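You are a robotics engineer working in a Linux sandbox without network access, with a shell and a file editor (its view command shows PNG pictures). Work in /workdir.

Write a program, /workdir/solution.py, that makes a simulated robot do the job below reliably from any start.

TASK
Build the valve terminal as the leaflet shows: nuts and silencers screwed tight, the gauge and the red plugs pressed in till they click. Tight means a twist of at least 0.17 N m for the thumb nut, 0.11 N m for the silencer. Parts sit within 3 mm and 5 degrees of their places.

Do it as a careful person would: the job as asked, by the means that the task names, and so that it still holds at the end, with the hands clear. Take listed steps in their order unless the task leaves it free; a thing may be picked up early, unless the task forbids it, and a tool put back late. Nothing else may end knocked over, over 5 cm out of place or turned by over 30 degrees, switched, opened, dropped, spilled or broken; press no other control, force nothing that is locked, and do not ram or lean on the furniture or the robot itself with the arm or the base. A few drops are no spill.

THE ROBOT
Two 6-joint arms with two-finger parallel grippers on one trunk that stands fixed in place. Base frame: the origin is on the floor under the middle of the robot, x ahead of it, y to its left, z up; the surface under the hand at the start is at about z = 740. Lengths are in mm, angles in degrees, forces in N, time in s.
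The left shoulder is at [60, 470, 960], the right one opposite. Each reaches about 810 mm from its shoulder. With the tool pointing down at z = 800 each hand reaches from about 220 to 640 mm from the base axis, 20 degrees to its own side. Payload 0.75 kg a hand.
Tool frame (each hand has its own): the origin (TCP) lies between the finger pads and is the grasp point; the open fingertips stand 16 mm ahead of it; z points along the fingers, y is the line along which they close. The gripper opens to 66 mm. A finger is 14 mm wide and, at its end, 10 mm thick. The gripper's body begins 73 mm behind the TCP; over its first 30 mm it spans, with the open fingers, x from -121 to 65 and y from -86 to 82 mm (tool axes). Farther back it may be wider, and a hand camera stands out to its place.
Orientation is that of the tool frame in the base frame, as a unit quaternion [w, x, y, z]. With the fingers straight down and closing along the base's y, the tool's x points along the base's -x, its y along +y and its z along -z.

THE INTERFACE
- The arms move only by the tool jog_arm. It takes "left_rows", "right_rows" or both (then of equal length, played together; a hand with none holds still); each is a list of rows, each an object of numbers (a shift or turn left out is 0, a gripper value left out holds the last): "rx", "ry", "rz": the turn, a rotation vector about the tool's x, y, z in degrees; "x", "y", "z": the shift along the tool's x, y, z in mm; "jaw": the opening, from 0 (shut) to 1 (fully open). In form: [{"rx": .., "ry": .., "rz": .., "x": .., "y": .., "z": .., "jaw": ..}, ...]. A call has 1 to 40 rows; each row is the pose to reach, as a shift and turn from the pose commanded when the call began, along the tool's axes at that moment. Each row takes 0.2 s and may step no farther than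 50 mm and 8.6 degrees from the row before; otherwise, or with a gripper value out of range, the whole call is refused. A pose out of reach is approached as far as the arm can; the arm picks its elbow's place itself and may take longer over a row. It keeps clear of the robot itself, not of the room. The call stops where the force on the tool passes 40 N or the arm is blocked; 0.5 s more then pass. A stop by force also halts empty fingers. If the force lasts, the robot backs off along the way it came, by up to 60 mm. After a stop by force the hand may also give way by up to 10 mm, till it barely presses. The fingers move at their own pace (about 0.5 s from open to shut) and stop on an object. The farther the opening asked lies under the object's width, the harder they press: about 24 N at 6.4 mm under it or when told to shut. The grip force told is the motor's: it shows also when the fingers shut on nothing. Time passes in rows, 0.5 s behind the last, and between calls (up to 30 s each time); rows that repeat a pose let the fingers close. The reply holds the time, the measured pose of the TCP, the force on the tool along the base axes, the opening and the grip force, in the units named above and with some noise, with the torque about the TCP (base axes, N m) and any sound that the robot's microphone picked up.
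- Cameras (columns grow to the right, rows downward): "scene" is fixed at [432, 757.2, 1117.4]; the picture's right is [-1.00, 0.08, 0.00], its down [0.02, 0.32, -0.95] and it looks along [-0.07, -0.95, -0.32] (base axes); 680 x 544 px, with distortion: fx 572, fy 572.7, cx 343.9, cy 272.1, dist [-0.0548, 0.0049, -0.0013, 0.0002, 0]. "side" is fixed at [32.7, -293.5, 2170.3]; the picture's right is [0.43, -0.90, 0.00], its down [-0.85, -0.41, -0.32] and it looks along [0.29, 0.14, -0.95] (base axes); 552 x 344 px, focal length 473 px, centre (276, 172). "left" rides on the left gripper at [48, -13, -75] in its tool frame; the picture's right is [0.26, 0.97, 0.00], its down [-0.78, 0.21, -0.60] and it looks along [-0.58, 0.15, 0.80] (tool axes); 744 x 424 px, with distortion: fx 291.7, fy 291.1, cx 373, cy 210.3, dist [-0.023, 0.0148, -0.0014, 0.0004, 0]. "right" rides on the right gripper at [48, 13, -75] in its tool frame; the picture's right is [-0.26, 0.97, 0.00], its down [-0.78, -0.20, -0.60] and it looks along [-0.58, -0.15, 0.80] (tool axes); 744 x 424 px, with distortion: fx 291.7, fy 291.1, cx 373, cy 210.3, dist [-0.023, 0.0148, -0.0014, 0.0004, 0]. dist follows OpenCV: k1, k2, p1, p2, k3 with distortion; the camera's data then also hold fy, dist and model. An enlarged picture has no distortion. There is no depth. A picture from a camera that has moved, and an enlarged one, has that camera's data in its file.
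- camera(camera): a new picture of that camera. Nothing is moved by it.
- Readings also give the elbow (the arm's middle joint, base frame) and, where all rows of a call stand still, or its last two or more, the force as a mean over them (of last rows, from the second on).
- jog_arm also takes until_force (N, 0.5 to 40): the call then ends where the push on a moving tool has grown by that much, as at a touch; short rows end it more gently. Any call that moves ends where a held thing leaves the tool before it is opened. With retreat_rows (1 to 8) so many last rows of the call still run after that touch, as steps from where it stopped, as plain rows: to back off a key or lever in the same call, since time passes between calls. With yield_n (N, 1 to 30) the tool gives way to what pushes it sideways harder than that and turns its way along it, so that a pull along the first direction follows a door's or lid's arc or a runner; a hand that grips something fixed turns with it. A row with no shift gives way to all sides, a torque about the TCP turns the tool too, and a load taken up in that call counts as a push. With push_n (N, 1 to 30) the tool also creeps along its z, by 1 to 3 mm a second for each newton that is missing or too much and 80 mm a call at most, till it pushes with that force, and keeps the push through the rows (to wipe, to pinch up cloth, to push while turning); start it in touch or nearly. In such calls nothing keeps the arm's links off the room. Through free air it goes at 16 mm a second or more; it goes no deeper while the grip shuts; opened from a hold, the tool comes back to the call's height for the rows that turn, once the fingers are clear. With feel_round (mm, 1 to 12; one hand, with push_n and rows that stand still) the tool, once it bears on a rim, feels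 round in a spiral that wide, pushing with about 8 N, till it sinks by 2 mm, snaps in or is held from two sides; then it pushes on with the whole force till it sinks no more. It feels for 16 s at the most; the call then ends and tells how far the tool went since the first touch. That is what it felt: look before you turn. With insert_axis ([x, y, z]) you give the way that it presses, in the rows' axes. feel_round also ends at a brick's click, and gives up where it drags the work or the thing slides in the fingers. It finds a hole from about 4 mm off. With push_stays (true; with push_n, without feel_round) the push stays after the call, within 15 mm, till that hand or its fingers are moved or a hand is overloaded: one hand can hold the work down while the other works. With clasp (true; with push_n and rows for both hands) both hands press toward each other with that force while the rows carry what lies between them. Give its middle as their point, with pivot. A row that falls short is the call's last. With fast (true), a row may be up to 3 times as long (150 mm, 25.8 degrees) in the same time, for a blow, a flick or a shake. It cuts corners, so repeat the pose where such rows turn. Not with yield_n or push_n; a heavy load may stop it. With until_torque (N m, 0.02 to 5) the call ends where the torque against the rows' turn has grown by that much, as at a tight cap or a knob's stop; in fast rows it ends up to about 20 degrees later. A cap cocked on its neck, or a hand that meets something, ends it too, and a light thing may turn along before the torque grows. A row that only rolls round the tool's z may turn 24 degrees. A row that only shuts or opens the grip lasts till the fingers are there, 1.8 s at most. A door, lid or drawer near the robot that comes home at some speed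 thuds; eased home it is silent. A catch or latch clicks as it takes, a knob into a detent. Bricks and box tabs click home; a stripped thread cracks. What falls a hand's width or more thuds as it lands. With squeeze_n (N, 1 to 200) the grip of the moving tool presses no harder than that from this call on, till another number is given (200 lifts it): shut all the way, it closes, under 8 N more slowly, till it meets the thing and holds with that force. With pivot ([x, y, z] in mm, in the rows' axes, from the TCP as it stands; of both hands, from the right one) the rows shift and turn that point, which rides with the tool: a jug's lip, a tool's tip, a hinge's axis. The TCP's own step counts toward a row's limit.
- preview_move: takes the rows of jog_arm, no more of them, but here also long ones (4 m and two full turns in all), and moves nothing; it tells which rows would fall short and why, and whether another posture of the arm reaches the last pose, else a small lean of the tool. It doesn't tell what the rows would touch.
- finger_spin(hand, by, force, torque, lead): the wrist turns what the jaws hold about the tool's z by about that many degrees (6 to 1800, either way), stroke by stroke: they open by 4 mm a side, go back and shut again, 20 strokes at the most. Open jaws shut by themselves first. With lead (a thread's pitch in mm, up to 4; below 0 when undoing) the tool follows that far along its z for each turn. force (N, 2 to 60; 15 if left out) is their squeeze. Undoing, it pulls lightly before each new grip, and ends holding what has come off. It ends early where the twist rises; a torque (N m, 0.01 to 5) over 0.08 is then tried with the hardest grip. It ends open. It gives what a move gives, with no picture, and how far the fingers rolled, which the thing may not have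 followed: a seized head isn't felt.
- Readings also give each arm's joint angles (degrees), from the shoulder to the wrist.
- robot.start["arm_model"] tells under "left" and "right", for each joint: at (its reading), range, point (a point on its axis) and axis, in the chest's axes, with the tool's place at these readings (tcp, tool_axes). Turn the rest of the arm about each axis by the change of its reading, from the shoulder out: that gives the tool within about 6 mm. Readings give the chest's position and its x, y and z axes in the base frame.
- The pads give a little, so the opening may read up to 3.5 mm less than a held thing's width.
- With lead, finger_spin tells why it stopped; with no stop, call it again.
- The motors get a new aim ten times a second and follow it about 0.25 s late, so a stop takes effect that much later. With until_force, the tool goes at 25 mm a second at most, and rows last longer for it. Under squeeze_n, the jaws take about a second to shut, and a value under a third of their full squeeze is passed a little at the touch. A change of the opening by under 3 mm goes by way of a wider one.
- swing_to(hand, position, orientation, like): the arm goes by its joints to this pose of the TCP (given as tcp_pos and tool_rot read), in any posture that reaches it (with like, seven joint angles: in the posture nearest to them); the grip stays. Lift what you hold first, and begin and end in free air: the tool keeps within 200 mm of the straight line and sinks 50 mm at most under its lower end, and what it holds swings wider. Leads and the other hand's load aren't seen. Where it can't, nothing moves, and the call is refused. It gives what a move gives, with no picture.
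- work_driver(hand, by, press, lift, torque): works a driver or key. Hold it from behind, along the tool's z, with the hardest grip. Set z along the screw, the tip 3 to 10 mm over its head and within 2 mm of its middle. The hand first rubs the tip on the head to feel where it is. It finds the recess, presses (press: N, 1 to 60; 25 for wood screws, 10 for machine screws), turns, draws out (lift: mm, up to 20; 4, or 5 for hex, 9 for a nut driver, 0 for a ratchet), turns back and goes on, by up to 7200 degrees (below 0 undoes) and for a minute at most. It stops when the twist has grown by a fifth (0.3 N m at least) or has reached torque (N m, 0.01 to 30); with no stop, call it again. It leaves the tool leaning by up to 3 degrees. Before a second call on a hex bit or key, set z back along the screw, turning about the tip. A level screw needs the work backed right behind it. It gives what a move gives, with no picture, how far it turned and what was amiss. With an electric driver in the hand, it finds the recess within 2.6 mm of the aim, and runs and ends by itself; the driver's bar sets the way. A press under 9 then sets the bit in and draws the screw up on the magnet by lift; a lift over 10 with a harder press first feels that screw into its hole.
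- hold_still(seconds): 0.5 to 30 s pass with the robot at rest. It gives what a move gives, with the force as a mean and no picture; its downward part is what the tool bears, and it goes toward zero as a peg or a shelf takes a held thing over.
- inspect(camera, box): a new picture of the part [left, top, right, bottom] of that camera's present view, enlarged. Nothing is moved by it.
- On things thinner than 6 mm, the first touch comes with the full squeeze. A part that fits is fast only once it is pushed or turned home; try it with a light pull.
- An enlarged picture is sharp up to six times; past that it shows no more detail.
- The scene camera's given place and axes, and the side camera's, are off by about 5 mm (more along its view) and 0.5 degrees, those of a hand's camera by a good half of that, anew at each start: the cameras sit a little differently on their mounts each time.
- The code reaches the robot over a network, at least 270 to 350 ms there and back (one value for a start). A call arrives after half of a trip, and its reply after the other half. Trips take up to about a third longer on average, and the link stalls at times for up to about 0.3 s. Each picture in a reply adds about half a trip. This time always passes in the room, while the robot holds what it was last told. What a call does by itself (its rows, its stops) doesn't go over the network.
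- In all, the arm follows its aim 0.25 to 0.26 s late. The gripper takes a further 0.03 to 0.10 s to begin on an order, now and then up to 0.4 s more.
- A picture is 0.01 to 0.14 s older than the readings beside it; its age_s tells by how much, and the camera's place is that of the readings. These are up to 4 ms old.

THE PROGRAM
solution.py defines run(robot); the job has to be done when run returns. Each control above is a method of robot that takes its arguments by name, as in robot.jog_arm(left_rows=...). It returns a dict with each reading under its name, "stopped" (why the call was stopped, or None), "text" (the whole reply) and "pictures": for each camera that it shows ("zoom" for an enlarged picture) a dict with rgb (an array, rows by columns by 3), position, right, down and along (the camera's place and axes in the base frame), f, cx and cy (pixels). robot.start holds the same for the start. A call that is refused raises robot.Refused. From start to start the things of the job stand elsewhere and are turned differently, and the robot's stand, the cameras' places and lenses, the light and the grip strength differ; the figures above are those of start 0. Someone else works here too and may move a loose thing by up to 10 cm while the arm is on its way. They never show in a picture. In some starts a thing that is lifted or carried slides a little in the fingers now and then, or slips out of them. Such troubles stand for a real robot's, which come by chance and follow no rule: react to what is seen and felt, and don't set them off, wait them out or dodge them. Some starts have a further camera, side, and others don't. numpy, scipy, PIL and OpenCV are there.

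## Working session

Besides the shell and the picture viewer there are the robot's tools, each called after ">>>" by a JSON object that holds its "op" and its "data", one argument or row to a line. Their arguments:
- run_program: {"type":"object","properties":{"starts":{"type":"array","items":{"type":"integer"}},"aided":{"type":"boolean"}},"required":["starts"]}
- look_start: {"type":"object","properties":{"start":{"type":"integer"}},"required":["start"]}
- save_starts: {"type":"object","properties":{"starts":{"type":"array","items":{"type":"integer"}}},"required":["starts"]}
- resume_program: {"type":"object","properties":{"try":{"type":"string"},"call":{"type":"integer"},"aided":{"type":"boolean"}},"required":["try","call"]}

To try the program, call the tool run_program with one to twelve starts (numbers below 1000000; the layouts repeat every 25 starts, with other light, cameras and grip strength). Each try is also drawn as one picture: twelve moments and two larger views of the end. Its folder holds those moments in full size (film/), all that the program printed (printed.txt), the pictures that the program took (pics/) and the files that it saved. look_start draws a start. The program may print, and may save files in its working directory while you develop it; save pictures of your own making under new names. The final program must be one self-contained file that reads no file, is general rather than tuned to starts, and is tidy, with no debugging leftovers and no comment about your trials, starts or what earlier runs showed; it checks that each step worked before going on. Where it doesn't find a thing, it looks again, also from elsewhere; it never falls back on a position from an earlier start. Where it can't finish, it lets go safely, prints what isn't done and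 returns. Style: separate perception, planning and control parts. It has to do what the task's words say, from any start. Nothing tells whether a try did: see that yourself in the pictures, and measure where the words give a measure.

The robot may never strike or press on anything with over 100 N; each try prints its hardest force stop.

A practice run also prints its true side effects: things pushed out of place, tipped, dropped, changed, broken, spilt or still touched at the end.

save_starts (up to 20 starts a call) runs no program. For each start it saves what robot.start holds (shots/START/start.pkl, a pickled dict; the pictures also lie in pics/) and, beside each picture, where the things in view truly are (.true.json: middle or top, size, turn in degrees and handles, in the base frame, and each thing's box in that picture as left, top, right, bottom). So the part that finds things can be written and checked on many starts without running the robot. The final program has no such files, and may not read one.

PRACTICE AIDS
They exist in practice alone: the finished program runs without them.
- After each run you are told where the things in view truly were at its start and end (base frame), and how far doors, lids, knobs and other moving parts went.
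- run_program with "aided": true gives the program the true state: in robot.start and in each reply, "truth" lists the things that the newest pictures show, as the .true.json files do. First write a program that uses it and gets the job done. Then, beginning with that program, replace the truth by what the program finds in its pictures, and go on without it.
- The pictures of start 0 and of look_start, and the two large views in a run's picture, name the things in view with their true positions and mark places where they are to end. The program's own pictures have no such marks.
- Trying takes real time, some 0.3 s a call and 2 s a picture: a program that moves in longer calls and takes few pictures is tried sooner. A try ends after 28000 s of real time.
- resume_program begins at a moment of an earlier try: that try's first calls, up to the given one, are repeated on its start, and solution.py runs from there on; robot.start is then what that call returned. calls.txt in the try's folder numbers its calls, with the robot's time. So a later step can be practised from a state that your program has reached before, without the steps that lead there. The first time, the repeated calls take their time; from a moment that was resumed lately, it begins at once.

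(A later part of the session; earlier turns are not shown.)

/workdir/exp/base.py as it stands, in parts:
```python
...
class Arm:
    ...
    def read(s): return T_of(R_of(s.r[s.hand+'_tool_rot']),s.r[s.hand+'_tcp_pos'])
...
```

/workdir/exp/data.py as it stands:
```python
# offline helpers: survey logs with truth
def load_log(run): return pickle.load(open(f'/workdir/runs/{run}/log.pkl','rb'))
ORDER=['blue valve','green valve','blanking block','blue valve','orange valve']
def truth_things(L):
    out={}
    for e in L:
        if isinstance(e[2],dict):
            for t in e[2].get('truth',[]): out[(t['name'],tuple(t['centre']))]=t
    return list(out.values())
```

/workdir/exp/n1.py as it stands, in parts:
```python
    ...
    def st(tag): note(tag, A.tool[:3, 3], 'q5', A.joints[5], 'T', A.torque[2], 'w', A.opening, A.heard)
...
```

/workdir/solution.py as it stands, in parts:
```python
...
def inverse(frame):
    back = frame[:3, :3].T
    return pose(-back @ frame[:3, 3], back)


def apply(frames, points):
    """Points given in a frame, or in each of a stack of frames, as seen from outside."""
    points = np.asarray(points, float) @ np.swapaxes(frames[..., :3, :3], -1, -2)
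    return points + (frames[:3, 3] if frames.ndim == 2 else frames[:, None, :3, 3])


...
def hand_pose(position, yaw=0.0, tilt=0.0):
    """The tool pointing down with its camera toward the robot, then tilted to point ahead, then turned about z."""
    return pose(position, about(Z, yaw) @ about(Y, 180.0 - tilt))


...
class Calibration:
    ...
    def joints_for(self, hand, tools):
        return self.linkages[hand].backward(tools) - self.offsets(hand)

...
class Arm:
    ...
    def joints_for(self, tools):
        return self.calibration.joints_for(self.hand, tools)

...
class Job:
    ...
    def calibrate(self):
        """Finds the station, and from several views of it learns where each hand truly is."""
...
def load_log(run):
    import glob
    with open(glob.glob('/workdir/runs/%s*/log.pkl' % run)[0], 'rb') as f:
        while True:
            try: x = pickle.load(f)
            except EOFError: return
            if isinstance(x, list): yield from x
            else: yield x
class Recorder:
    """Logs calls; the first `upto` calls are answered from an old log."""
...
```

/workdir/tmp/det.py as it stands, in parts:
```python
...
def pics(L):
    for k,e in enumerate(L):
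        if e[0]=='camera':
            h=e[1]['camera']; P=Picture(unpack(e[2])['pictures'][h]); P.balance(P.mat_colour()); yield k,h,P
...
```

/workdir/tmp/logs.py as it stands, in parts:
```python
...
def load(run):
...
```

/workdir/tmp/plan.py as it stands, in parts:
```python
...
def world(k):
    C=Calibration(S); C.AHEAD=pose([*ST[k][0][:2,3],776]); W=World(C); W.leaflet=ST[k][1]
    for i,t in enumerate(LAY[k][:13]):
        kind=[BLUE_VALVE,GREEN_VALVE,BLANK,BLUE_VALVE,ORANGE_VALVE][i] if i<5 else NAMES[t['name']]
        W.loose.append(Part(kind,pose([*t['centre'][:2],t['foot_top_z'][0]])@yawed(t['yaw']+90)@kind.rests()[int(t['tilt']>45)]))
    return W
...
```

```bash
cd /workdir && ./nt 022_start5 590 700 "match|fit|so far: [0-9]*, the hardest at [0-9]* N$" | head -110
```

```text
[590 964] steer [1.38 -0.85 0.06 -1.04 -0.12 -0.84]
[591 965] steer [0.84 -1.1 -2.38 -1.13 -0.09 -0.59]
[592 966] steer [-1.22 -0.42 -0.99 -1.14 0.23 -0.52]
[593 968] steer [-1.53 -0.32 -2. -1.14 0.16 -0.21]
[594 969] steer [-1.82 -0.28 -2.01 -1.29 0.19 -0.37]
[596 969] held [-0.15 -0.03 -0.03 0.01 0.61 -0.44]
[596 969] offset [1.65 1.44 6.04 1.92 -0.02 -0.1]
[600 975] held [0.1 -0.04 -0.05 -0.02 -0.2 -0.08]
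[602 979] arrive [-0.18 -0.05 -0.7 0.22 0.3 0.09] [0.18 -0.13 -0. -0.59 -0.11 0.6] [0.22 0.11 -0.07 -0.36 0.16 0.02]
[603 980] steer [0.26 0.82 0.72 0.01 -0.17 0.32]
[604 981] steer [-0.26 -0.02 -0.58 0.1 -0.18 -0.03]
[605 982] steer [0.36 0.83 1.01 0.11 -0.19 -0.04]
[606 984] steer [0.12 -0.69 -0.71 -0.38 0.01 -0.25]
[607 985] steer [0.23 -0.37 0.2 -0.37 0.01 -0.25]
[608 986] steer [-0.17 -0.07 0.35 -0.37 0.01 -0.25]
[610 986] held [0.1 0.08 -0.02 0.01 -0.1 0.47]
[611 990] steer [-1.14 0.65 -0.11 -0.15 0.12 0.11]
[612 991] steer [-1.2 0.66 -2.14 -0.37 0. 0.26]
[613 992] steer [-1.2 0.13 -2.37 -0.69 -0.12 -0.01]
[615 992] held [-0.22 -0.03 0.07 -0.04 0.29 -0.37]
[615 992] offset [1.07 -1.11 7.78 0.93 0.19 -0.36]
[615 992] TROUBLE the blanking block does not go in
[620 1001] held [0.48 -0.07 -0.08 -0.05 -1.15 -0.33]
[624 1009] arrive [-0.05 0.11 0.17 -0.03 -0.09 0.21] [-0.01 0.03 -0.01 -0.02 0. 0.23] [0.21 0.13 -0.09 -0.37 0.16 0.25]
[625 1010] steer [0.68 0.67 1.06 -0.01 -0.1 0.2]
[626 1011] steer [-0.02 0.57 -2.62 -0.26 0.16 0.07]
[626 1011] set down 0.15
[651 1071] leaflet [754.27 -146.84 739.65] 13.05 0.76
[654 1093] seen blanking block [-0.78 1.21 -0.68 0.05 -0.09 -4.81] -1.12
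[654 1093] pick right 0.06 [-0. -0. 28.6 -127.28 127.28 0.] 54 66.0 [469.03 -186.76 768.21] [0. 0. -1.]
[658 1100] arrive [-0. -0.08 -0.21 -0.1 -0.33 0.05] [-0.1 0.12 -0.27 0.32 0.37 -0.21] [0.11 0.25 -0.36 -0.05 0.53 -0.2]
[659 1101] steer [0.62 0.3 1.1 0.04 -0.37 0.03]
[660 1102] steer [0.06 0.06 -0.61 -0.35 0.19 0.43]
[661 1103] steer [0.37 0.15 0.47 -0.35 0.19 0.42]
[662 1104] steer [0.97 0.66 0.62 -0.32 -0.06 0.42]
[663 1106] gripped 53.9 54 [1.01 0.59 -0.25 -0.19 -0.26 0.42]
[667 1110] held [2.07 0.47 2.07 -0.27 -0.14 -4.06]
[671 1117] held [0.01 -0.02 0.06 -0.16 -0. 0.]
[673 1121] arrive [0.33 0.27 1.04 -0.16 0.17 0.08] [0.03 -0.16 0.5 -0.04 -0.58 0.11] [0.13 0.09 0.15 -0.09 -0.04 -0.09]
[674 1122] steer [0.46 0.59 0.03 0.1 -0.06 0.06]
[675 1124] steer [-0.41 -0.37 0.4 0.25 -0.06 0.12]
[676 1125] steer [0. 0.46 -0.01 0.09 -0.07 0.11]
[677 1126] steer [0.43 0.98 1.82 -0.09 0.08 0.35]
[679 1126] held [0.02 -0.02 0.06 0. -0.84 0.24]
[680 1130] steer [0.93 0.05 -0.35 0.44 0.1 0.46]
[681 1131] steer [-0.75 -0.88 -1.14 -0.04 0.07 0.47]
[682 1132] steer [-1.32 -0.09 -0.61 -0.05 0.23 0.46]
[683 1133] steer [-0.72 0.21 0.24 -0.05 0.23 0.46]
[684 1134] steer [-0.16 0.83 -0.38 -0.05 0.06 0.78]
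[685 1135] steer [-0.12 0.33 -1.01 -0.28 -0.03 0.94]
[686 1136] steer [-0.31 0.06 -1.47 -0.44 -0.04 0.94]
[687 1137] steer [-0.31 -0.15 -1.47 -0.44 -0.04 0.94]
[688 1138] steer [-0.34 -0.29 -1.38 -0.53 0.03 0.86]
[689 1139] steer [-0.44 -0.49 -1.38 -0.53 0.03 0.86]
[690 1140] steer [-0.4 -0.62 -1.38 -0.6 -0.05 0.86]
[692 1140] held [-0.03 -0.02 0.25 -0.16 -2.05 0.89]
[692 1140] offset [0.41 -0.06 -0.18 -1.42 -0.24 0.05]
[698 1150] check blanking block [0.67 0.12 -0.48 -0.67 -0.35 1.39]
[698 1150] DONE blanking block
[700 1156] seen clamp bar [-0.66 -0.72 0.11 0. -0.01 -0.12] -0.28
[700 1156] pick right 4.62 [-0. -0. 21.1 -127.28 127.28 0.] 16 66.0 [506.1 -96.06 760.71] [-0. 0. -1.]
```

```bash
cd /workdir && cat tmp/replay.py; cat tmp/planall.sh; ls tmp/*.py; grep -h -o -E "stopped[^|]{0,140}" runs/*/notes.txt runs/*/printed.txt 2>/dev/null | sed 's/[0-9.]\+/N/g' | sort | uniq -c | sort -rn | head -20; grep -l until_torque runs/*/solution.py
```

```text
import sys,os
run=sys.argv[1]
exec(open(f'/workdir/runs/{run}/solution.py').read())
REPLAY=(sys.argv[1],int(sys.argv[3])); DRAW=(int(sys.argv[2]),int(sys.argv[3]))
dev_run(None,job)
cd /workdir; export OMP_NUM_THREADS=1 OPENBLAS_NUM_THREADS=1
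./py tmp/plan.py 0 1 2 3 4 5 6 7 8 9 10 11 > tmp/d1.txt 2>&1 & ./py tmp/plan.py 12 13 14 15 16 17 18 19 20 21 22 23 24 > tmp/d2.txt 2>&1; wait; cat tmp/d1.txt tmp/d2.txt | sed 's/\/e/\//g'
tmp/a1.py
tmp/a2.py
tmp/a3.py
tmp/a4.py
tmp/a5.py
tmp/a6.py
tmp/a7.py
tmp/a7b.py
tmp/a7c.py
tmp/a8.py
tmp/a9.py
tmp/b1.py
tmp/b2.py
tmp/b3.py
tmp/b4.py
tmp/beam.py
tmp/col.py
tmp/cov.py
tmp/det.py
tmp/dial.py
tmp/fr.py
tmp/jt.py
tmp/k.py
tmp/lag.py
tmp/lag2.py
tmp/lay.py
tmp/logs.py
tmp/plan.py
tmp/plan2.py
tmp/plan3.py
tmp/plan4.py
tmp/replay.py
tmp/show.py
      7 stopped in row N (right hand): the force on the tool passed its limit at N N (the readings are from after the stop); the commanded pose is now the
      5 stopped in row N (left hand): it sank and bears again, or is held from two sides; the commanded pose is now the measured one
      4 stopped in row N (right hand): it sank and bears again, or is held from two sides; the commanded pose is now the measured one
      3 stopped', 'text', 'N times; it has an f, cx and cy of its own', 'pictures']) {'position': array([ N , -N, N ]), 'right': array([ N
      3 stopped in row N (right hand): the held thing left the tool; the commanded pose is now the measured one
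      3 stopped in row N (right hand): the force on the tool passed its limit at N N (the readings are from after the stop); the commanded pose is now th
      3 stopped in row N (left hand): the force on the tool passed its limit at N N (the readings are from after the stop); the commanded pose is now the
      3 stopped (right hand): the force on the tool passed its limit at N N (the readings are from after the stop); the commanded pose is now the measured
      3 stopped (left hand): the force on the tool passed its limit at N N (the readings are from after the stop); the commanded pose is now the measured 
      2 stopped: stopped in row N (right hand): the held thing left the tool; the commanded pose is now the measured oneN
      2 stopped: stopped in row N (right hand): the held thing left the tool; the commanded pose is now the measured one
      2 stopped"])
      2 stopped = selfNjog(rows)
      1 stopped: the jaws are shut, and hold nothing
      1 stopped: the grip shut on nothing
      1 stopped': None, 'text': 'right hand would fall short: row N (row N: the arm is stretched; short by N mm and N degrees; no clear posture reach
      1 stopped', 'text', 'time', 'left_tcp_pos', 'left_tool_rot', 'left_force', 'left_wrist_torque', 'left_gripper_width', 'left_finger_force', 'left_join
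      1 stopped', 'text', 'time', 'left_tcp_pos', 'left_tool_rot', 'left_force', 'left_mean force', 'left_wrist_torque', 'left_gripper_width', 'left_finger
      1 stopped', 'text', 'taken', 'pictures'])
      1 stopped', 'text', 'N times; it has an f, cx and cy of its own', 'pictures']) {'position': array([ N, -N, N]), 'right': array([ N
runs/023_start7/solution.py
```

```bash
cd /workdir && cat > tmp/cov.py <<'E'
import sys,glob
for run in sys.argv[1:]:
    G={}
    exec(open(glob.glob('/workdir/runs/%s*/solution.py'%run)[0]).read(),G)
    globals().update({k:v for k,v in G.items() if not k.startswith('__')})
    rec=Recorder(None,load_log(run),10**6)
    J=Job(rec); J.calibrate(); C=J.world.calibration
    sd=np.sqrt(np.diag(C.covariance)).reshape(5,6)
    print(run); print(C.values.reshape(5,6)); print(sd)
    for h,y in (('left',90),('right',-90)):
        tool=hand_pose(apply(C.station,(-10,y,66)),0); q=C.joints_for(h,tool); v0=C.values.copy(); Jm=[]
        for i in range(30):
            C.values=v0.copy(); C.values[i]+=0.01
            Jm.append((apply(inverse(C.station),C.tool(h,q)[:3,3])-(-10,y,66))/0.01)
        C.values=v0; Jm=np.array(Jm).T
        print(h,'tcp sd',np.sqrt(np.diag(Jm@C.covariance@Jm.T)))
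E
./py tmp/cov.py 022_start5 022_start7 022_start3
```

```text
Traceback (most recent call last):
  File "/workdir/tmp/cov.py", line 6, in <module>
    rec=Recorder(None,load_log(run),10**6)
                      ^^^^^^^^
NameError: name 'load_log' is not defined
```

```bash
cd /workdir && grep -h -i "torque" runs/023*/notes.txt | head -3 | cut -c1-250; cat tmp/plan.py; cat > tmp/cov.py <<'E'
import sys,glob
sys.path.insert(0,'/workdir/tmp'); from logs import load
exec(''.join(open(f).read() for f in sorted(glob.glob('src/[1-8]*.py'))+['exp/dev.py']))
for run in sys.argv[1:]:
    rec=Recorder(None,load_log(run),10**6)
    J=Job(rec)
    try: J.calibrate()
    except EndOfLog: print('differs')
    C=J.world.calibration
    sd=np.sqrt(np.diag(C.covariance)).reshape(5,6)
    print(run); print(np.c_[C.values.reshape(5,6),sd])
    for h,y in (('left',90),('right',-90)):
        tool=hand_pose(apply(C.station,(-10,y,66)),0); q=C.joints_for(h,tool); v0=C.values.copy(); Jm=[]
        for i in range(30):
            C.values=v0.copy(); C.values[i]+=0.01
            Jm.append((apply(inverse(C.station),C.tool(h,q)[:3,3])-(-10,y,66))/0.01)
        C.values=v0; Jm=np.array(Jm).T
        print(h,'tcp sd',np.sqrt(np.diag(Jm@C.covariance@Jm.T)))
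E
./py tmp/cov.py 022_start5 022_start7 022_start3
```

```text
[32 790] TEXT jog_arm stopped in row 13 (left hand): the torque grew by the amount asked; the commanded pose is now the measured one
import glob,sys
exec(''.join(open(f).read() for f in sorted(glob.glob('src/[1-5]*.py')))+open('exp/dev.py').read()+open('exp/data.py').read())
NAMES={'clamp bar':BAR,'thumb nut':NUT,'silencer':SILENCER,'blanking plug':PLUG,'pressure gauge':GAUGE}
LAY=pickle.load(open('tmp/lay.pkl','rb')); S=pickle.load(open('shots/0/start.pkl','rb'))
ST=pickle.load(open('tmp/stations.pkl','rb'))
def world(k):
    C=Calibration(S); C.AHEAD=pose([*ST[k][0][:2,3],776]); W=World(C); W.leaflet=ST[k][1]
    for i,t in enumerate(LAY[k][:13]):
        kind=[BLUE_VALVE,GREEN_VALVE,BLANK,BLUE_VALVE,ORANGE_VALVE][i] if i<5 else NAMES[t['name']]
        W.loose.append(Part(kind,pose([*t['centre'][:2],t['foot_top_z'][0]])@yawed(t['yaw']+90)@kind.rests()[int(t['tilt']>45)]))
    return W
def desc(W,h,T):
    q=W.calibration.linkages[h].backward(T); return '%s%d/e%d'%(h[0].upper(),angle_between(T[:3,2],-Z),q[2])
if __name__=='__main__':
  print(len(FINGER_POINTS),len(HOUSING_POINTS))
  for k in map(int,sys.argv[1:]):
    W=world(k); out=[]; t0=time.time(); now={h:hand_pose((0,0,0)) for h in HANDS}
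    for step in STEPS:
        parts=[p for p in W.loose if p.kind is step.kind]; part=parts[0]; s=''
        for n in range(5):
            P=Plan(W,part,step); pk=P.pick(now)
            if pk is None: s+=' NONE'; break
            sk=pose_twist(inverse(part.frame)@pk.tool@inverse(pk.grasp.tool)); rk=np.linalg.norm(sk[:2]); sk=sk[5]
            if n==0: s+='%.0f'%pk.cost
            s+=' '+desc(W,pk.hand,pk.tool)+('~%d'%round(sk) if abs(sk)>1 else '')+('r' if rk>3 else '')
            fr,seat=P.place(pk.hand,pk.grasp); s+='>'+desc(W,pk.hand,fr@pk.grasp.tool)[1:]
            if seat: break
            part.frame=fr
        W.loose.remove(part); W.seated.append(step)
        if not s.split(' ')[0].isdigit() or int(s.split(' ')[0])>7: out.append(step.kind.name.split()[0][:3]+' '+s)
    print(k,'%.0fs'%(time.time()-t0),' | '.join(out),flush=True)
022_start5
[[  0.5   -0.19  -0.53  -1.24   1.31   0.2    0.12   0.29   0.32   0.1    0.17   0.43]
 [  0.98   0.3   -2.48   0.11  -0.04  -0.05   0.59   0.74   1.27   0.13   0.2    0.25]
 [  0.75  -0.25   0.31  -0.8   -0.98   0.88   0.14   0.31   0.34   0.08   0.18   0.42]
 [ -0.63   0.01  -2.96   0.18   0.05   0.05   0.64   0.63   1.02   0.14   0.21   0.26]
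 [-27.04 -26.42  -0.44   0.    -0.     1.07   1.22   0.85   0.85   0.     0.     0.28]]
left tcp sd [0.59 0.63 1.29]
right tcp sd [0.56 0.44 1.08]
022_start7
[[-0.33  0.54 -0.68  2.36  0.82 -1.1   0.09  0.32  0.37  0.09  0.18  0.4 ]
 [-0.83 -0.53  0.44  0.02  0.06  0.07  0.57  0.76  1.3   0.12  0.2   0.25]
 [ 0.25  0.22  0.33 -2.22  1.62 -2.23  0.11  0.25  0.3   0.08  0.18  0.37]
 [-0.14  0.9   0.49  0.15 -0.09 -0.08  0.58  0.7   0.99  0.12  0.2   0.25]
 [18.8  17.65 -0.01  0.    0.   -0.16  0.92  0.78  0.88  0.    0.    0.23]]
left tcp sd [0.56 0.54 1.38]
right tcp sd [0.58 0.44 1.05]
022_start3
[[-1.38  0.24 -0.11  2.6   1.14 -2.99  0.09  0.3   0.35  0.09  0.19  0.38]
 [-2.73 -2.12  0.92 -0.16 -0.06  0.02  0.57  0.76  1.2   0.12  0.2   0.25]
 [-1.2  -0.15 -0.16  4.05 -0.13 -0.62  0.1   0.28  0.32  0.08  0.18  0.36]
 [ 1.42  2.07  4.39 -0.03  0.22  0.14  0.59  0.75  1.09  0.12  0.21  0.25]
 [25.08 24.95  0.19 -0.   -0.   -0.05  0.9   0.8   0.89  0.    0.    0.21]]
left tcp sd [0.53 0.52 1.3 ]
right tcp sd [0.56 0.46 1.17]
```

```bash
cd /workdir && cat > tmp/sunk.py <<'E'
import sys,re,glob,numpy as np
sys.path.insert(0,'/workdir/tmp'); from logs import load
for run in sys.argv[1:]:
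    L=load(run); st={}
    for l in open(glob.glob('runs/%s*/notes.txt'%run)[0]):
        m=re.match(r'\[(\d+) \d+\] (\w+) (.*)',l)
        if not m: continue
        n,tag,rest=int(m[1]),m[2],m[3]
        if tag=='seen': st={'name':rest.split('[')[0],'sunk':float(rest.split()[-1])}
        if tag=='pick': st['hand']=rest.split()[0]; st['dir']=rest.split('[')[-1].strip(']').split()[-1]; st['xy']=rest.split('[')[-2].split()[:2]
        if tag=='gripped':
            h=st['hand']; st['sink']=L[n][2][h+'_tcp_pos'][2]-L[n-1][2][h+'_tcp_pos'][2]; st['g']=1
        if tag=='held' and st.get('g'):
            v=[float(x) for x in rest.strip('[]\n').split()]; print(run[-1],'%-15s %-5s sunk %5.1f sink %5.1f heldz %5.1f rest %5.1f heldx %5.1f'%(st['name'],st['hand'],st['sunk'],st['sink'],v[2],v[2]+st['sink'],v[0]),st['dir'],st['xy']); st={}
    del L
E
./py tmp/sunk.py 022_start3 022_start5 022_start7
```

```text
3 blue valve      left  sunk  -0.4 sink  -0.3 heldz   0.5 rest   0.2 heldx   0.2 -0.97 ['445.78', '134.78']
3 green valve     right sunk   0.0 sink   0.1 heldz   1.2 rest   1.3 heldx  -0.4 -0.97 ['505.92', '-69.84']
3 blue valve      left  sunk  -0.1 sink  -0.4 heldz   1.1 rest   0.7 heldx  -0.7 -0.87 ['492.83', '210.76']
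3 orange valve    left  sunk  -0.3 sink  -0.3 heldz   0.9 rest   0.6 heldx   1.0 -1. ['370.08', '251.21']
3 orange valve    right sunk  -0.7 sink   0.0 heldz  -2.5 rest  -2.5 heldx   2.7 -0.87 ['335.24', '158.06']
3 blanking block  left  sunk  -1.1 sink  -0.4 heldz   0.8 rest   0.4 heldx   0.8 -0.87 ['622.64', '266.17']
3 clamp bar       left  sunk  -0.1 sink  -0.1 heldz  -0.8 rest  -0.9 heldx  -0.6 -0.87 ['581.41', '79.55']
3 thumb nut       right sunk   0.0 sink  -0.9 heldz  -0.2 rest  -1.1 heldx   3.7 -0.87 ['563.68', '-245.51']
3 thumb nut       left  sunk  -0.1 sink  -0.5 heldz   1.4 rest   0.9 heldx  -2.6 -1. ['338.99', '150.76']
3 thumb nut       right sunk   0.0 sink  -0.2 heldz  -0.7 rest  -0.9 heldx   3.4 -0.87 ['516.68', '-210.4']
3 thumb nut       left  sunk  -0.1 sink  -0.4 heldz   0.1 rest  -0.3 heldx   1.3 -1. ['334.39', '146.38']
5 blue valve      left  sunk   0.0 sink  -0.3 heldz   2.7 rest   2.4 heldx   0.4 -0.97 ['329.19', '195.29']
5 green valve     left  sunk   0.0 sink   0.0 heldz  -0.2 rest  -0.2 heldx   4.2 -0.97 ['345.82', '107.21']
5 blue valve      left  sunk   0.0 sink   0.1 heldz   3.8 rest   3.9 heldx  -0.9 -0.87 ['635.36', '164.76']
5 blue valve      right sunk  -0.6 sink   0.0 heldz   0.8 rest   0.8 heldx  -0.9 -0.97 ['285.5', '112.4']
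5 orange valve    left  sunk   0.0 sink  -0.3 heldz   3.5 rest   3.2 heldx  -1.3 -1. ['469.37', '125.13']
5 orange valve    right sunk  -1.2 sink   0.0 heldz   0.4 rest   0.4 heldx  -2.6 -0.97 ['286.02', '111.72']
5 blanking block  left  sunk   0.0 sink   0.4 heldz   3.4 rest   3.8 heldx   0.8 -0.92 ['535.74', '248.54']
5 blanking block  right sunk  -1.0 sink  -3.2 heldz   2.7 rest  -0.5 heldx   1.6 -0.92 ['288.18', '106.91']
5 blanking block  right sunk  -1.1 sink  -1.2 heldz   2.1 rest   0.9 heldx   2.1 -1. ['469.03', '-186.76']
5 clamp bar       right sunk  -0.3 sink  -0.3 heldz  -0.6 rest  -0.9 heldx  -0.1 -1. ['506.1', '-96.06']
5 thumb nut       right sunk   0.0 sink  -0.8 heldz  -0.0 rest  -0.8 heldx   2.3 -1. ['517.27', '-229.51']
5 thumb nut       right sunk   0.0 sink  -0.4 heldz  -0.3 rest  -0.7 heldx   0.9 -1. ['282.5', '-396.15']
7 blue valve      left  sunk   0.0 sink  -0.2 heldz   1.1 rest   0.9 heldx  -0.2 -0.97 ['444.92', '260.59']
7 green valve     left  sunk   0.0 sink  -0.8 heldz   1.1 rest   0.3 heldx  -0.2 -0.92 ['347.', '151.96']
7 blue valve      left  sunk   0.0 sink  -0.4 heldz  -0.7 rest  -1.1 heldx   0.6 -0.92 ['671.75', '253.68']
7 blue valve      left  sunk  -0.3 sink  -0.2 heldz   1.1 rest   0.9 heldx  -0.1 -0.86 ['489.85', '249.32']
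7 orange valve    left  sunk  -0.6 sink  -0.4 heldz   1.3 rest   0.9 heldx  -1.2 -1. ['395.25', '175.21']
7 orange valve    right sunk   0.0 sink  -3.3 heldz   2.6 rest  -0.7 heldx   2.5 -0.87 ['333.24', '153.41']
7 blanking block  left  sunk  -0.9 sink  -0.4 heldz  -0.1 rest  -0.5 heldx  -2.3 -0.92 ['449.45', '180.94']
7 clamp bar       left  sunk  -0.0 sink  -0.9 heldz  -0.3 rest  -1.2 heldx   0.0 -0.87 ['576.17', '92.39']
7 thumb nut       left  sunk   0.0 sink  -0.3 heldz   0.0 rest  -0.3 heldx  -0.4 -1. ['313.93', '31.95']
7 thumb nut       right sunk   0.0 sink  -0.3 heldz  -5.2 rest  -5.5 heldx   5.2 -0.87 ['564.', '-121.72']
7 thumb nut       left  sunk   0.0 sink  -0.2 heldz  -2.0 rest  -2.2 heldx  -3.0 -1. ['335.3', '144.37']
7 thumb nut       left  sunk   0.0 sink  -1.0 heldz   0.4 rest  -0.6 heldx   1.7 -1. ['330.68', '150.65']
```

```bash
cd /workdir && for r in 3 5 7; do grep -E "steer|offset|check" runs/022_start$r/notes.txt | sed 's/  */ /g; s/\[ /[/g' | awk '/steer/{s=$0} /offset/{print "   ", s; print "   ", $0} /check/{print $0}' | paste -s -d' \n' | cut -c1-170 | head -40; done 2>/dev/null | head -5; for r in 3 5 7; do grep -E "steer|offset|check" runs/022_start$r/notes.txt | sed 's/  */ /g; s/\[ /[/g' | awk '/steer/{s=$4" "$5" "$6} /offset/{o=$0; sub(/.*offset/,"",o); ls=s} /check/{print ls, "|", o, "|", $0}'; done
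```

```text
    [77 180] steer [-0.46 0.81 -1.98 0.62 0.04 0.1 ]     [79 180] offset [0.6 -0.84 0.25 -0.27 -0.32 0.5 ]
[85 188] check blue valve [0.54 -0.19 -0.45 0.41 -0.29 0.69]     [124 249] steer [-0.47 -0.37 -2.1 -1.73 0.05 -0.32]
    [126 249] offset [0.5 0.46 0.61 1.73 -0.3 0.51] [132 258] check green valve [-0.02 -0.61 0.64 -0.6 -0.41 -0.3 ]
    [167 315] steer [-0.12 0.43 -1.99 0.58 0.12 0.18]     [169 315] offset [0.35 -0.6 0.58 -0.81 -0.43 -0.65]
[175 324] check blue valve [0.07 0.09 0.57 -0.67 -0.59 0.98]     [246 435] steer [-0.61 -1.1 -2.35 -0.56 0.34 0.05]
[-0.46 0.81 -1.98 |  [0.6 -0.84 0.25 -0.27 -0.32 0.5 ] | [85 188] check blue valve [0.54 -0.19 -0.45 0.41 -0.29 0.69]
[-0.47 -0.37 -2.1 |  [0.5 0.46 0.61 1.73 -0.3 0.51] | [132 258] check green valve [-0.02 -0.61 0.64 -0.6 -0.41 -0.3 ]
[-0.12 0.43 -1.99 |  [0.35 -0.6 0.58 -0.81 -0.43 -0.65] | [175 324] check blue valve [0.07 0.09 0.57 -0.67 -0.59 0.98]
[-0.61 -1.1 -2.35 |  [0.44 1.47 1.3 0.8 -0.44 0.29] | [254 443] check orange valve [0.21 -0.63 0.73 -0.31 -0.67 1.16]
[0.39 0.91 -0.49 |  [-0.5 -1.36 -1.45 -1.04 0.51 -0.5 ] | [333 598] check blanking block [0.54 -0.12 -0.57 0.5 -0.37 -0.76]
[-0.26 0.59 -1.43 |  [-0.83 -0.67 1.29 1.47 -0.39 0.54] | [368 652] check clamp bar [0.39 -0.05 -0.49 0.33 -0.95 0.14]
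[-1.56 0.6 -6.97 |  [1.6 0.49 6.86 0.36 0.97 0.46] | [499 899] check thumb nut [-0.11 0.32 5.38 0.92 0.05 -0.24]
[-0.58 0.83 -1.55 |  [0.1 -0.53 -0.33 -0. -0.27 0. ] | [84 201] check blue valve [0.09 -0.06 0.85 -0.27 -0.56 0.5 ]
[-0.37 0.77 -1.6 |  [-0.04 -0.8 -0.19 -0.63 -0.12 0.05] | [135 271] check green valve [-0.01 0.63 0.66 0.47 -0.19 0.06]
[-0.14 -0.49 -2.11 |  [-1.56 0.64 1.52 -0.24 0.42 0.49] | [214 395] check blue valve [0.03 0.18 0.11 -0.37 0.08 0.97]
[-0.7 -0.52 -1.9 |  [0.7 0.44 0. 0.66 -0.09 0.32] | [294 526] check orange valve [-0.21 -0.67 0.96 -0.96 -0.2 -0.05]
[-0.4 -0.62 -1.38 |  [0.41 -0.06 -0.18 -1.42 -0.24 0.05] | [698 1150] check blanking block [0.67 0.12 -0.48 -0.67 -0.35 1.39]
[-1.17 -0.06 -1.51 |  [0.19 0.29 -0.64 0.05 0.53 -0.04] | [763 1236] check clamp bar [-0.09 0.08 -0.93 0.16 -0.6 0.32]
[-1.27 0.59 -1.8 |  [1.55 0.38 0.25 0.59 -0.1 -0.43] | [83 195] check blue valve [0.17 -0.06 0.81 -0.25 -0.4 0.35]
[-0.98 0.8 -2.2 |  [0.85 -0.18 0.36 -0.63 0.14 0.27] | [159 298] check green valve [-0.08 0.28 0.4 0.33 -0.15 0.1 ]
[-0.66 0.15 -2.1 |  [0.94 -0.34 0.49 -0.63 -0.37 0.46] | [233 410] check blue valve [0.04 -0.16 0.42 -0.42 -0.45 0.3 ]
[-0.51 -0.56 -2. |  [0.75 0.51 0.78 0.91 -0.82 1.03] | [315 540] check orange valve [0.21 -0.8 0.71 -0.42 -0.59 1.06]
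[0.19 0.58 -1.43 |  [-0.5 -0.76 -0.6 -1.79 0.59 -0.4 ] | [366 625] check blanking block [0.06 0.03 -0.55 0.24 -0.5 -0.67]
[-0.59 -0.21 -0.15 |  [-0.49 -0.27 1. 1.38 0.34 0.4 ] | [398 678] check clamp bar [-0.19 -0.09 -0.1 0.26 -1.58 -0.03]
```

```bash
cd /workdir && cat mont; cat > tmp/pics.py <<'E'
import sys,cv2,numpy as np
sys.path.insert(0,'/workdir/tmp'); from logs import load
# pics.py OUT RUN:call,call ...
ims=[]
for spec in sys.argv[2:]:
    run,calls=spec.split(':'); L=load(run)
    for n in map(int,calls.split(',')):
        for k,p in L[n][2]['pictures'].items():
            im=cv2.resize(cv2.imdecode(p['png'],1),(558,318),interpolation=cv2.INTER_AREA); cv2.putText(im,'%s %d'%(run,n),(4,16),0,0.5,(0,255,255),1); ims.append(im)
    del L
while len(ims)%3: ims.append(0*ims[0])
cv2.imwrite(sys.argv[1],np.vstack([np.hstack(ims[i:i+3]) for i in range(0,len(ims),3)]))
E
./py tmp/pics.py tmp/m1.png 022_start7:539,572,575,416,424 022_start3:388,421,424,428
```

```text
#!/bin/bash
# mont cols width files...
cd /workdir; ./py - "$@" <<'EOP'
import sys,cv2,os
from tools_m import montage
f=sys.argv[3:]
cv2.imwrite('tmp/a.png',montage([cv2.imread(x) for x in f],int(sys.argv[1]),int(sys.argv[2]),[os.path.basename(x)[:-4] for x in f]))
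EOP
```

View /workdir/tmp/m1.png

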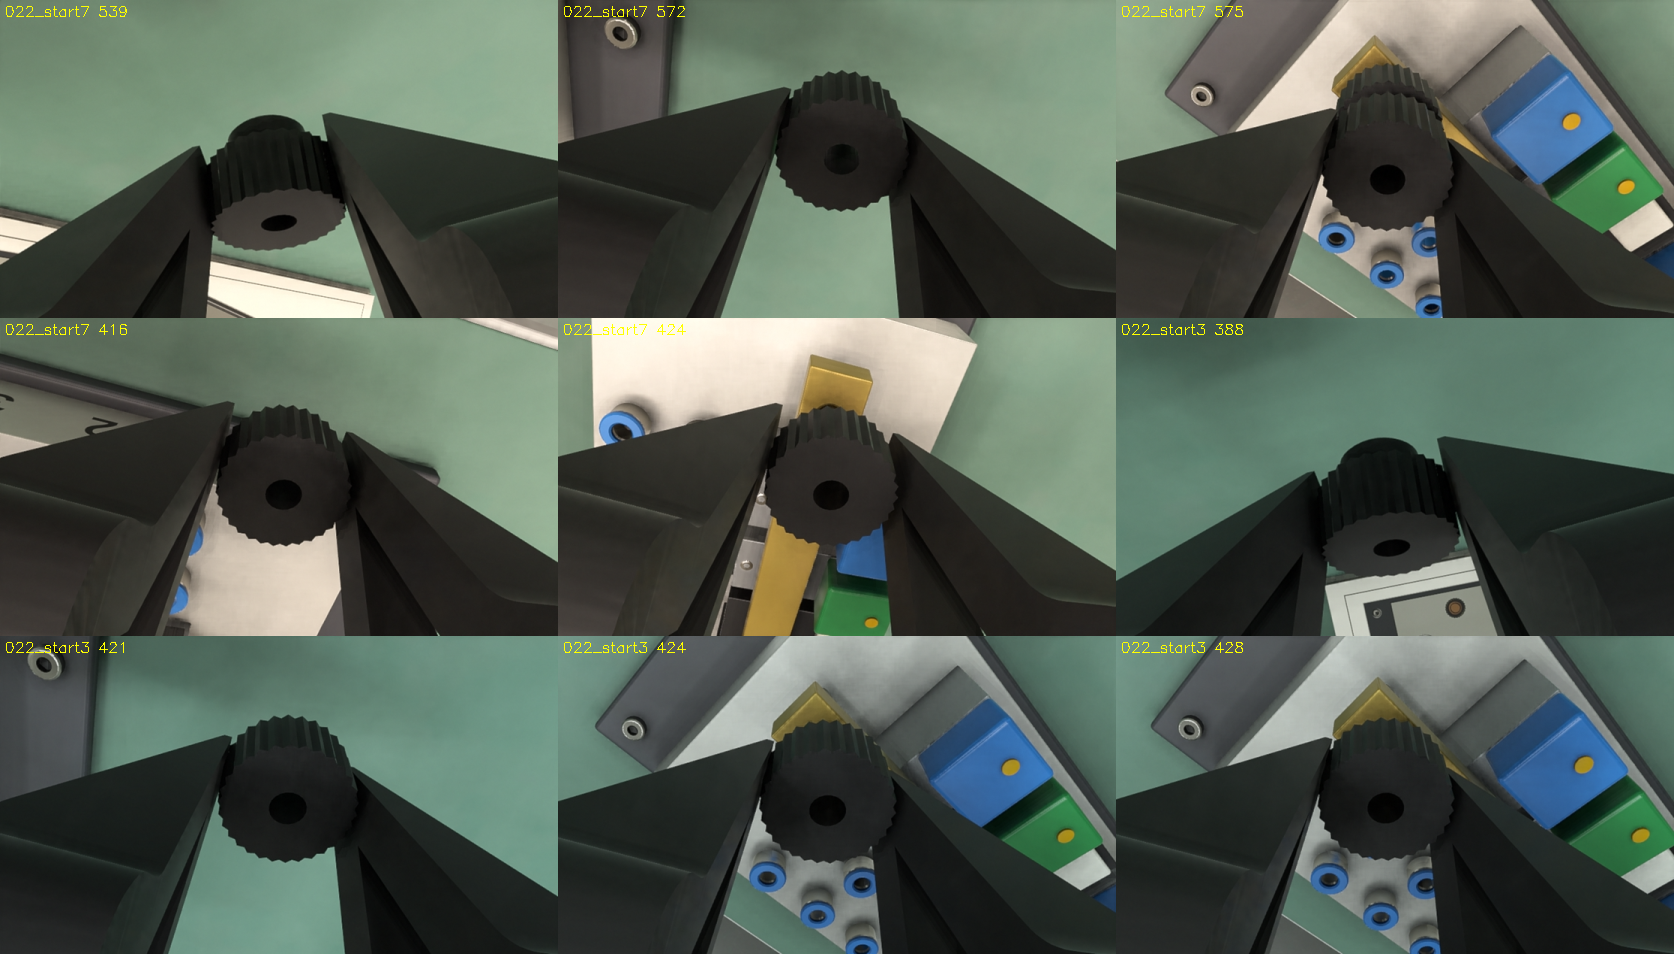

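```bash
cd /workdir && for r in 3 5 7; do echo $r; grep -E "seen|pick|fit thumb|went since" runs/022_start$r/notes.txt | sed 's/  */ /g; s/\[ /[/g' | awk '/seen/{printf "%s ", $0; next} /pick/{print $4, $(NF-2), $(NF-1), $NF; next} {print "      ", $0}' | cut -c1-150 | head -34; done
```

```text
3
[45 138] seen blue valve [-1.2 0.77 -0.5 0.15 -0.08 0.14] -0.39 left [0.07 -0.25 -0.97]
[90 204] seen green valve [1.88 -0.93 0.05 0.03 0.01 0.46] 0.0 right [0.24 -0.1 -0.97]
[136 274] seen blue valve [-1.72 1.95 -0.19 0.12 -0.23 -2.01] -0.14 left [-0.34 -0.37 -0.87]
[179 335] seen orange valve [-0.2 0.02 -0.39 0.23 -0.12 0.33] -0.31 left [0. -0. -1.]
[212 389] seen orange valve [-0.1 2.6 -1.38 -0.16 -0.42 1.53] -0.73 right [0.24 0.44 -0.87]
[258 458] seen blanking block [3.34 -2.03 -1.1 0.27 -0.14 1.84] -1.04 left [0.38 0.32 -0.87]
[290 540] seen blanking block [1.13 -0.33 -1.37 0.22 -0.09 2.53] -1.11 left [0.35 0.35 -0.87]
[337 610] seen clamp bar [-1.06 1.2 -0.38 0.03 -0.01 -0.35] -0.08 left [0.23 -0.45 -0.87]
       [374 672] fit thumb nut 0.93 424 [-1.11 -0.4 2.77 -0.02 0.06 0.11]
[374 672] seen thumb nut [-1.11 -0.4 2.77 -0.02 0.06 0.11] 0.0 right [0.5 0. -0.87]
       [388 690] fit thumb nut 0.83 363 [3.65 -0.78 1.79 -0.01 -1.04 0.03]
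       [392 698] fit thumb nut 0.8 370 [0.45 -0.28 -0.27 -0.38 -0.27 0.42]
       [407 729] fit thumb nut 0.77 425 [-4.99 1.29 1.76 -0.08 -0.05 -0.51]
[407 729] seen thumb nut [-4.99 1.29 1.76 -0.08 -0.05 -0.51] -0.09 left 0.01 -1. ]
       [421 746] fit thumb nut 0.86 364 [-0.16 2.16 1.32 -1.4 -0.97 0.1 ]
       [424 753] fit thumb nut 0.81 362 [-0.05 0.31 0.58 -0.33 -0.41 0.3 ]
       [428 757] fit thumb nut 0.83 361 [-0.15 0.31 0.24 0.53 -0. 0.24]
       [430 772] TEXT jog_arm the left tool went since the first touch: [-0.3, -2.6, -8.1] | stopped in row 3 (left hand): it sank and bears again, or
       [433 773] fit thumb nut 0.83 366 [-0.03 -0.09 0.2 -1.11 -0.68 0.39]
       [437 778] fit thumb nut 0.85 372 [0.01 0.09 -0.27 -0.39 -0.47 0.51]
       [441 782] fit thumb nut 0.85 371 [0.02 0.05 -0.15 0.25 -0.02 0.34]
       [443 798] TEXT jog_arm the left tool went since the first touch: [-0.8, -2.3, -8.2] | stopped in row 3 (left hand): it sank and bears again, or
       [446 799] fit thumb nut 0.86 379 [0.03 -0.11 0.12 -0.86 -0.56 0.15]
       [450 803] fit thumb nut 0.78 362 [-1.23 1.08 -1.88 -3.33 -2.44 0.63]
       [454 807] fit thumb nut 0.79 360 [0.36 -0.58 -1.64 -4.21 -2.8 0.27]
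       [456 816] TEXT jog_arm the left tool went since the first touch: [0.1, 1.9, -8.1] | stopped in row 3 (left hand): it sank and bears again, or i
       [459 816] fit thumb nut 0.9 395 [0.85 -1.16 -0.93 -3.17 -2.26 0.5 ]
       [463 822] fit thumb nut 0.88 392 [-0. -0.05 -0.77 -1.42 -1.2 0.71]
       [467 826] fit thumb nut 0.88 394 [0.1 0.08 -0.31 0.3 -0.3 0.59]
       [469 846] TEXT jog_arm the left tool went since the first touch: [-0.6, -1.2, -10.1] | stopped in row 3 (left hand): it sank and bears again, o
       [472 847] fit thumb nut 0.92 398 [0.43 -0.66 0.55 -1.07 0.01 -0.43]
       [476 852] fit thumb nut 0.94 400 [-0.16 0.27 -0.49 0.07 -0.2 0.17]
       [480 856] fit thumb nut 0.96 400 [0.06 -0.09 -0.1 -0.32 -0.02 -0.29]
       [482 875] TEXT jog_arm the left tool went since the first touch: [-1.4, -2.4, -8.8] | stopped in row 3 (left hand): it sank and bears again, or
5
[45 148] seen blue valve [2. 0.12 2.15 0.13 -0.16 0.62] 0.0 left [0.21 -0.16 -0.97]
[89 212] seen green valve [-2.37 -3.4 0.57 0.14 0.03 -0.36] 0.0 left [-0.23 0.11 -0.97]
[139 280] seen blue valve [-4.22 -4.87 4.37 -0.09 -1.05 -0.08] 0.0 left [0.5 -0.04 -0.87]
[173 339] seen blue valve [-0.4 1.7 -0.94 -0.28 -0.05 1.36] -0.63 right [-0. 0.26 -0.97]
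[218 410] seen orange valve [0.67 -1.6 1.75 0.12 -0.2 -4.04] 0.0 left [0. -0. -1.]
[251 466] seen orange valve [0.54 -2.31 -1.94 -0.05 -0.19 0.74] -1.2 right [0.13 0.22 -0.97]
[299 540] seen blanking block [-2.96 -0.1 3.46 -0.64 0.03 2.09] 0.0 left [0.27 -0.27 -0.92]
[468 809] seen blanking block [0.83 1.79 -0.55 -0.07 -0.09 -0.66] -0.98 right [-0.19 0.33 -0.92]
[654 1093] seen blanking block [-0.78 1.21 -0.68 0.05 -0.09 -4.81] -1.12 right [0. 0. -1.]
[700 1156] seen clamp bar [-0.66 -0.72 0.11 0. -0.01 -0.12] -0.28 right [-0. 0. -1.]
       [767 1245] fit thumb nut 0.93 412 [-0.22 1.38 1.04 0.03 0.04 0.68]
[767 1245] seen thumb nut [-0.22 1.38 1.04 0.03 0.04 0.68] 0.0 right [0. 0. -1.]
       [781 1263] fit thumb nut 0.91 326 [0.73 2.79 0.06 1.55 -0.04 -0.15]
       [785 1270] fit thumb nut 0.9 329 [0.08 -0.08 0.1 0.44 -0.16 0.07]
       [789 1274] fit thumb nut 0.92 325 [-0.01 -0.14 0.2 -0.13 -0.1 0.05]
       [794 1279] fit thumb nut 0.87 325 [-0.08 -0.17 0.37 0.67 -0.05 0.07]
       [871 1467] fit thumb nut 0.91 409 [-0.17 0.59 0.57 0.02 -0.07 -0.2 ]
[871 1467] seen thumb nut [-0.17 0.59 0.57 0.02 -0.07 -0.2 ] 0.0 right [0. 0. -1.]
       [884 1486] fit thumb nut 0.87 331 [1.54 -0.75 -0.27 -0.13 -1.83 -0.33]
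       [887 1496] fit thumb nut 0.88 333 [-1.07 0.08 0.85 -0.23 1.49 -0.11]
       [891 1500] fit thumb nut 0.75 329 [-0.18 0.06 0.28 -0.04 0.03 -0.05]
       [893 1521] TEXT jog_arm the right tool went since the first touch: [2.2, 2.9, 0.0] | stops so far: 1, the hardest at 40 N
       [896 1522] fit thumb nut 0.74 330 [-0.09 0.07 0.45 -0.03 -0.3 0.08]
       [900 1527] fit thumb nut 0.77 328 [-0.24 0.01 0.19 -0.05 0.27 0.18]
       [904 1532] fit thumb nut 0.79 327 [-0.3 0.01 0.3 -0.01 0.58 -0.02]
       [906 1552] TEXT jog_arm the right tool went since the first touch: [1.3, 2.0, 0.0] | stops so far: 1, the hardest at 40 N
       [909 1554] fit thumb nut 0.86 325 [0.14 -0.05 -0.04 -0.05 -0.02 -0.11]
       [913 1558] fit thumb nut 0.79 326 [-0.14 0.08 0.19 0.08 0.02 -0.13]
       [917 1563] fit thumb nut 0.75 326 [-0.03 -0. 0.03 0.03 0.04 -0.14]
       [919 1584] TEXT jog_arm the right tool went since the first touch: [-1.4, 2.3, -0.1] | stops so far: 1, the hardest at 40 N
       [922 1585] fit thumb nut 0.82 326 [0.26 -0.03 -0.08 0.01 -0.04 0.11]
       [926 1590] fit thumb nut 0.79 326 [-0.22 0.06 0.1 0.08 0.46 -0.25]
       [930 1595] fit thumb nut 0.77 328 [0.13 -0.02 0.19 0.02 -0.33 -0.06]
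       [932 1606] TEXT jog_arm the right tool went since the first touch: [-0.2, -0.7, 0.1] | stops so far: 2, the hardest at 40 N | stopped in row 3 
7
[45 142] seen blue valve [-0.94 0.41 0.18 0.22 -0.23 0.03] 0.0 left [0.23 -0.11 -0.97]
[88 205] seen green valve [-1.35 -0.56 0.14 0.13 -0.18 -1.34] 0.0 left [-0.38 0.07 -0.92]
[163 306] seen blue valve [-0.87 -1.51 0.35 0.13 -0.04 0.01] 0.0 left [0.33 -0.19 -0.92]
[196 359] seen blue valve [-0.78 -0.4 0.29 0.09 -0.03 -0.55] -0.26 left [-0.24 -0.44 -0.86]
[237 420] seen orange valve [-0.75 -1.15 -0.55 0.25 -0.04 0.59] -0.62 left [-0. -0. -1.]
[270 476] seen orange valve [-0.82 -0.88 0.16 0.08 -0.21 0.5 ] 0.0 right [0.24 0.43 -0.87]
[320 556] seen blanking block [0.51 -1.61 -0.81 0.09 -0.04 -0.54] -0.86 left [0.27 0.27 -0.92]
[370 636] seen clamp bar [-1.43 1.45 -0. -0.01 -0.01 -0.51] -0.03 left [0.34 -0.37 -0.87]
       [402 690] fit thumb nut 0.88 363 [-1.39 1.41 0.56 0.07 -0.12 1.25]
[402 690] seen thumb nut [-1.39 1.41 0.56 0.07 -0.12 1.25] 0.0 left [0. 0. -1.]
       [416 709] fit thumb nut 0.92 321 [0.11 0.51 -0.01 -0.02 -1.73 -0.08]
       [420 716] fit thumb nut 0.91 336 [-0.02 0.05 0.22 0.06 -0.6 0.1 ]
       [424 721] fit thumb nut 0.93 338 [-0.39 -0.08 0.13 0.04 0.49 0.16]
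       [429 727] fit thumb nut 0.93 337 [0.36 0.1 0.01 0.27 -1.39 0. ]
       [501 879] fit thumb nut 0.0 0 [0. 0. 0. 0. 0. 0.]
       [501 879] fit thumb nut 0.0 0 [0. 0. 0. 0. 0. 0.]
       [525 944] fit thumb nut 0.9 411 [0.6 1.27 0.7 -0.17 0.13 0.74]
[525 944] seen thumb nut [0.6 1.27 0.7 -0.17 0.13 0.74] 0.0 right [0.25 0.43 -0.87]
       [539 963] fit thumb nut 0.61 319 [0.66 1.81 0.7 -1.29 0.63 0.16]
       [539 963] fit thumb nut 0.78 337 [4.03 6.24 -1.73 0.67 -0.46 0.15]
       [544 973] fit thumb nut 0.76 360 [0.07 0.02 -0.07 -0.02 -0.1 0.1 ]
       [559 1005] fit thumb nut 0.95 422 [-2.73 -4.37 0.13 -0. -0.11 -0.31]
[559 1005] seen thumb nut [-2.73 -4.37 0.13 -0. -0.11 -0.31] 0.0 left 0.01 -1. ]
       [572 1023] fit thumb nut 0.94 348 [-2.5 0.41 -2.05 0.07 -1.31 0.23]
       [575 1030] fit thumb nut 0.82 326 [-1.17 -0.06 0.7 0.23 2.18 0.5 ]
       [579 1035] fit thumb nut 0.82 318 [-0.29 -0.12 0.28 -0.18 0.5 0.11]
       [581 1056] TEXT jog_arm the left tool went since the first touch: [1.0, 0.7, 0.0]
       [584 1057] fit thumb nut 0.81 318 [-0.12 -0.11 0.15 -0.35 0.38 0.51]
       [587 1061] fit thumb nut 0.79 320 [-0.37 -0. 0.24 -0.01 0.68 0.42]
       [594 1069] fit thumb nut 0.78 320 [0.04 -0.07 0.03 -0.2 -0. 0.35]
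       [596 1090] TEXT jog_arm the left tool went since the first touch: [-0.2, -0.1, -0.1]
       [599 1091] fit thumb nut 0.77 318 [-0.16 -0.02 0.21 -0.07 0.41 0.18]
       [602 1095] fit thumb nut 0.77 318 [-0.03 -0.03 -0.01 -0.12 0.15 0.26]
       [608 1101] fit thumb nut 0.8 320 [0.15 -0.03 -0.01 -0.2 -0.13 0.15]
```

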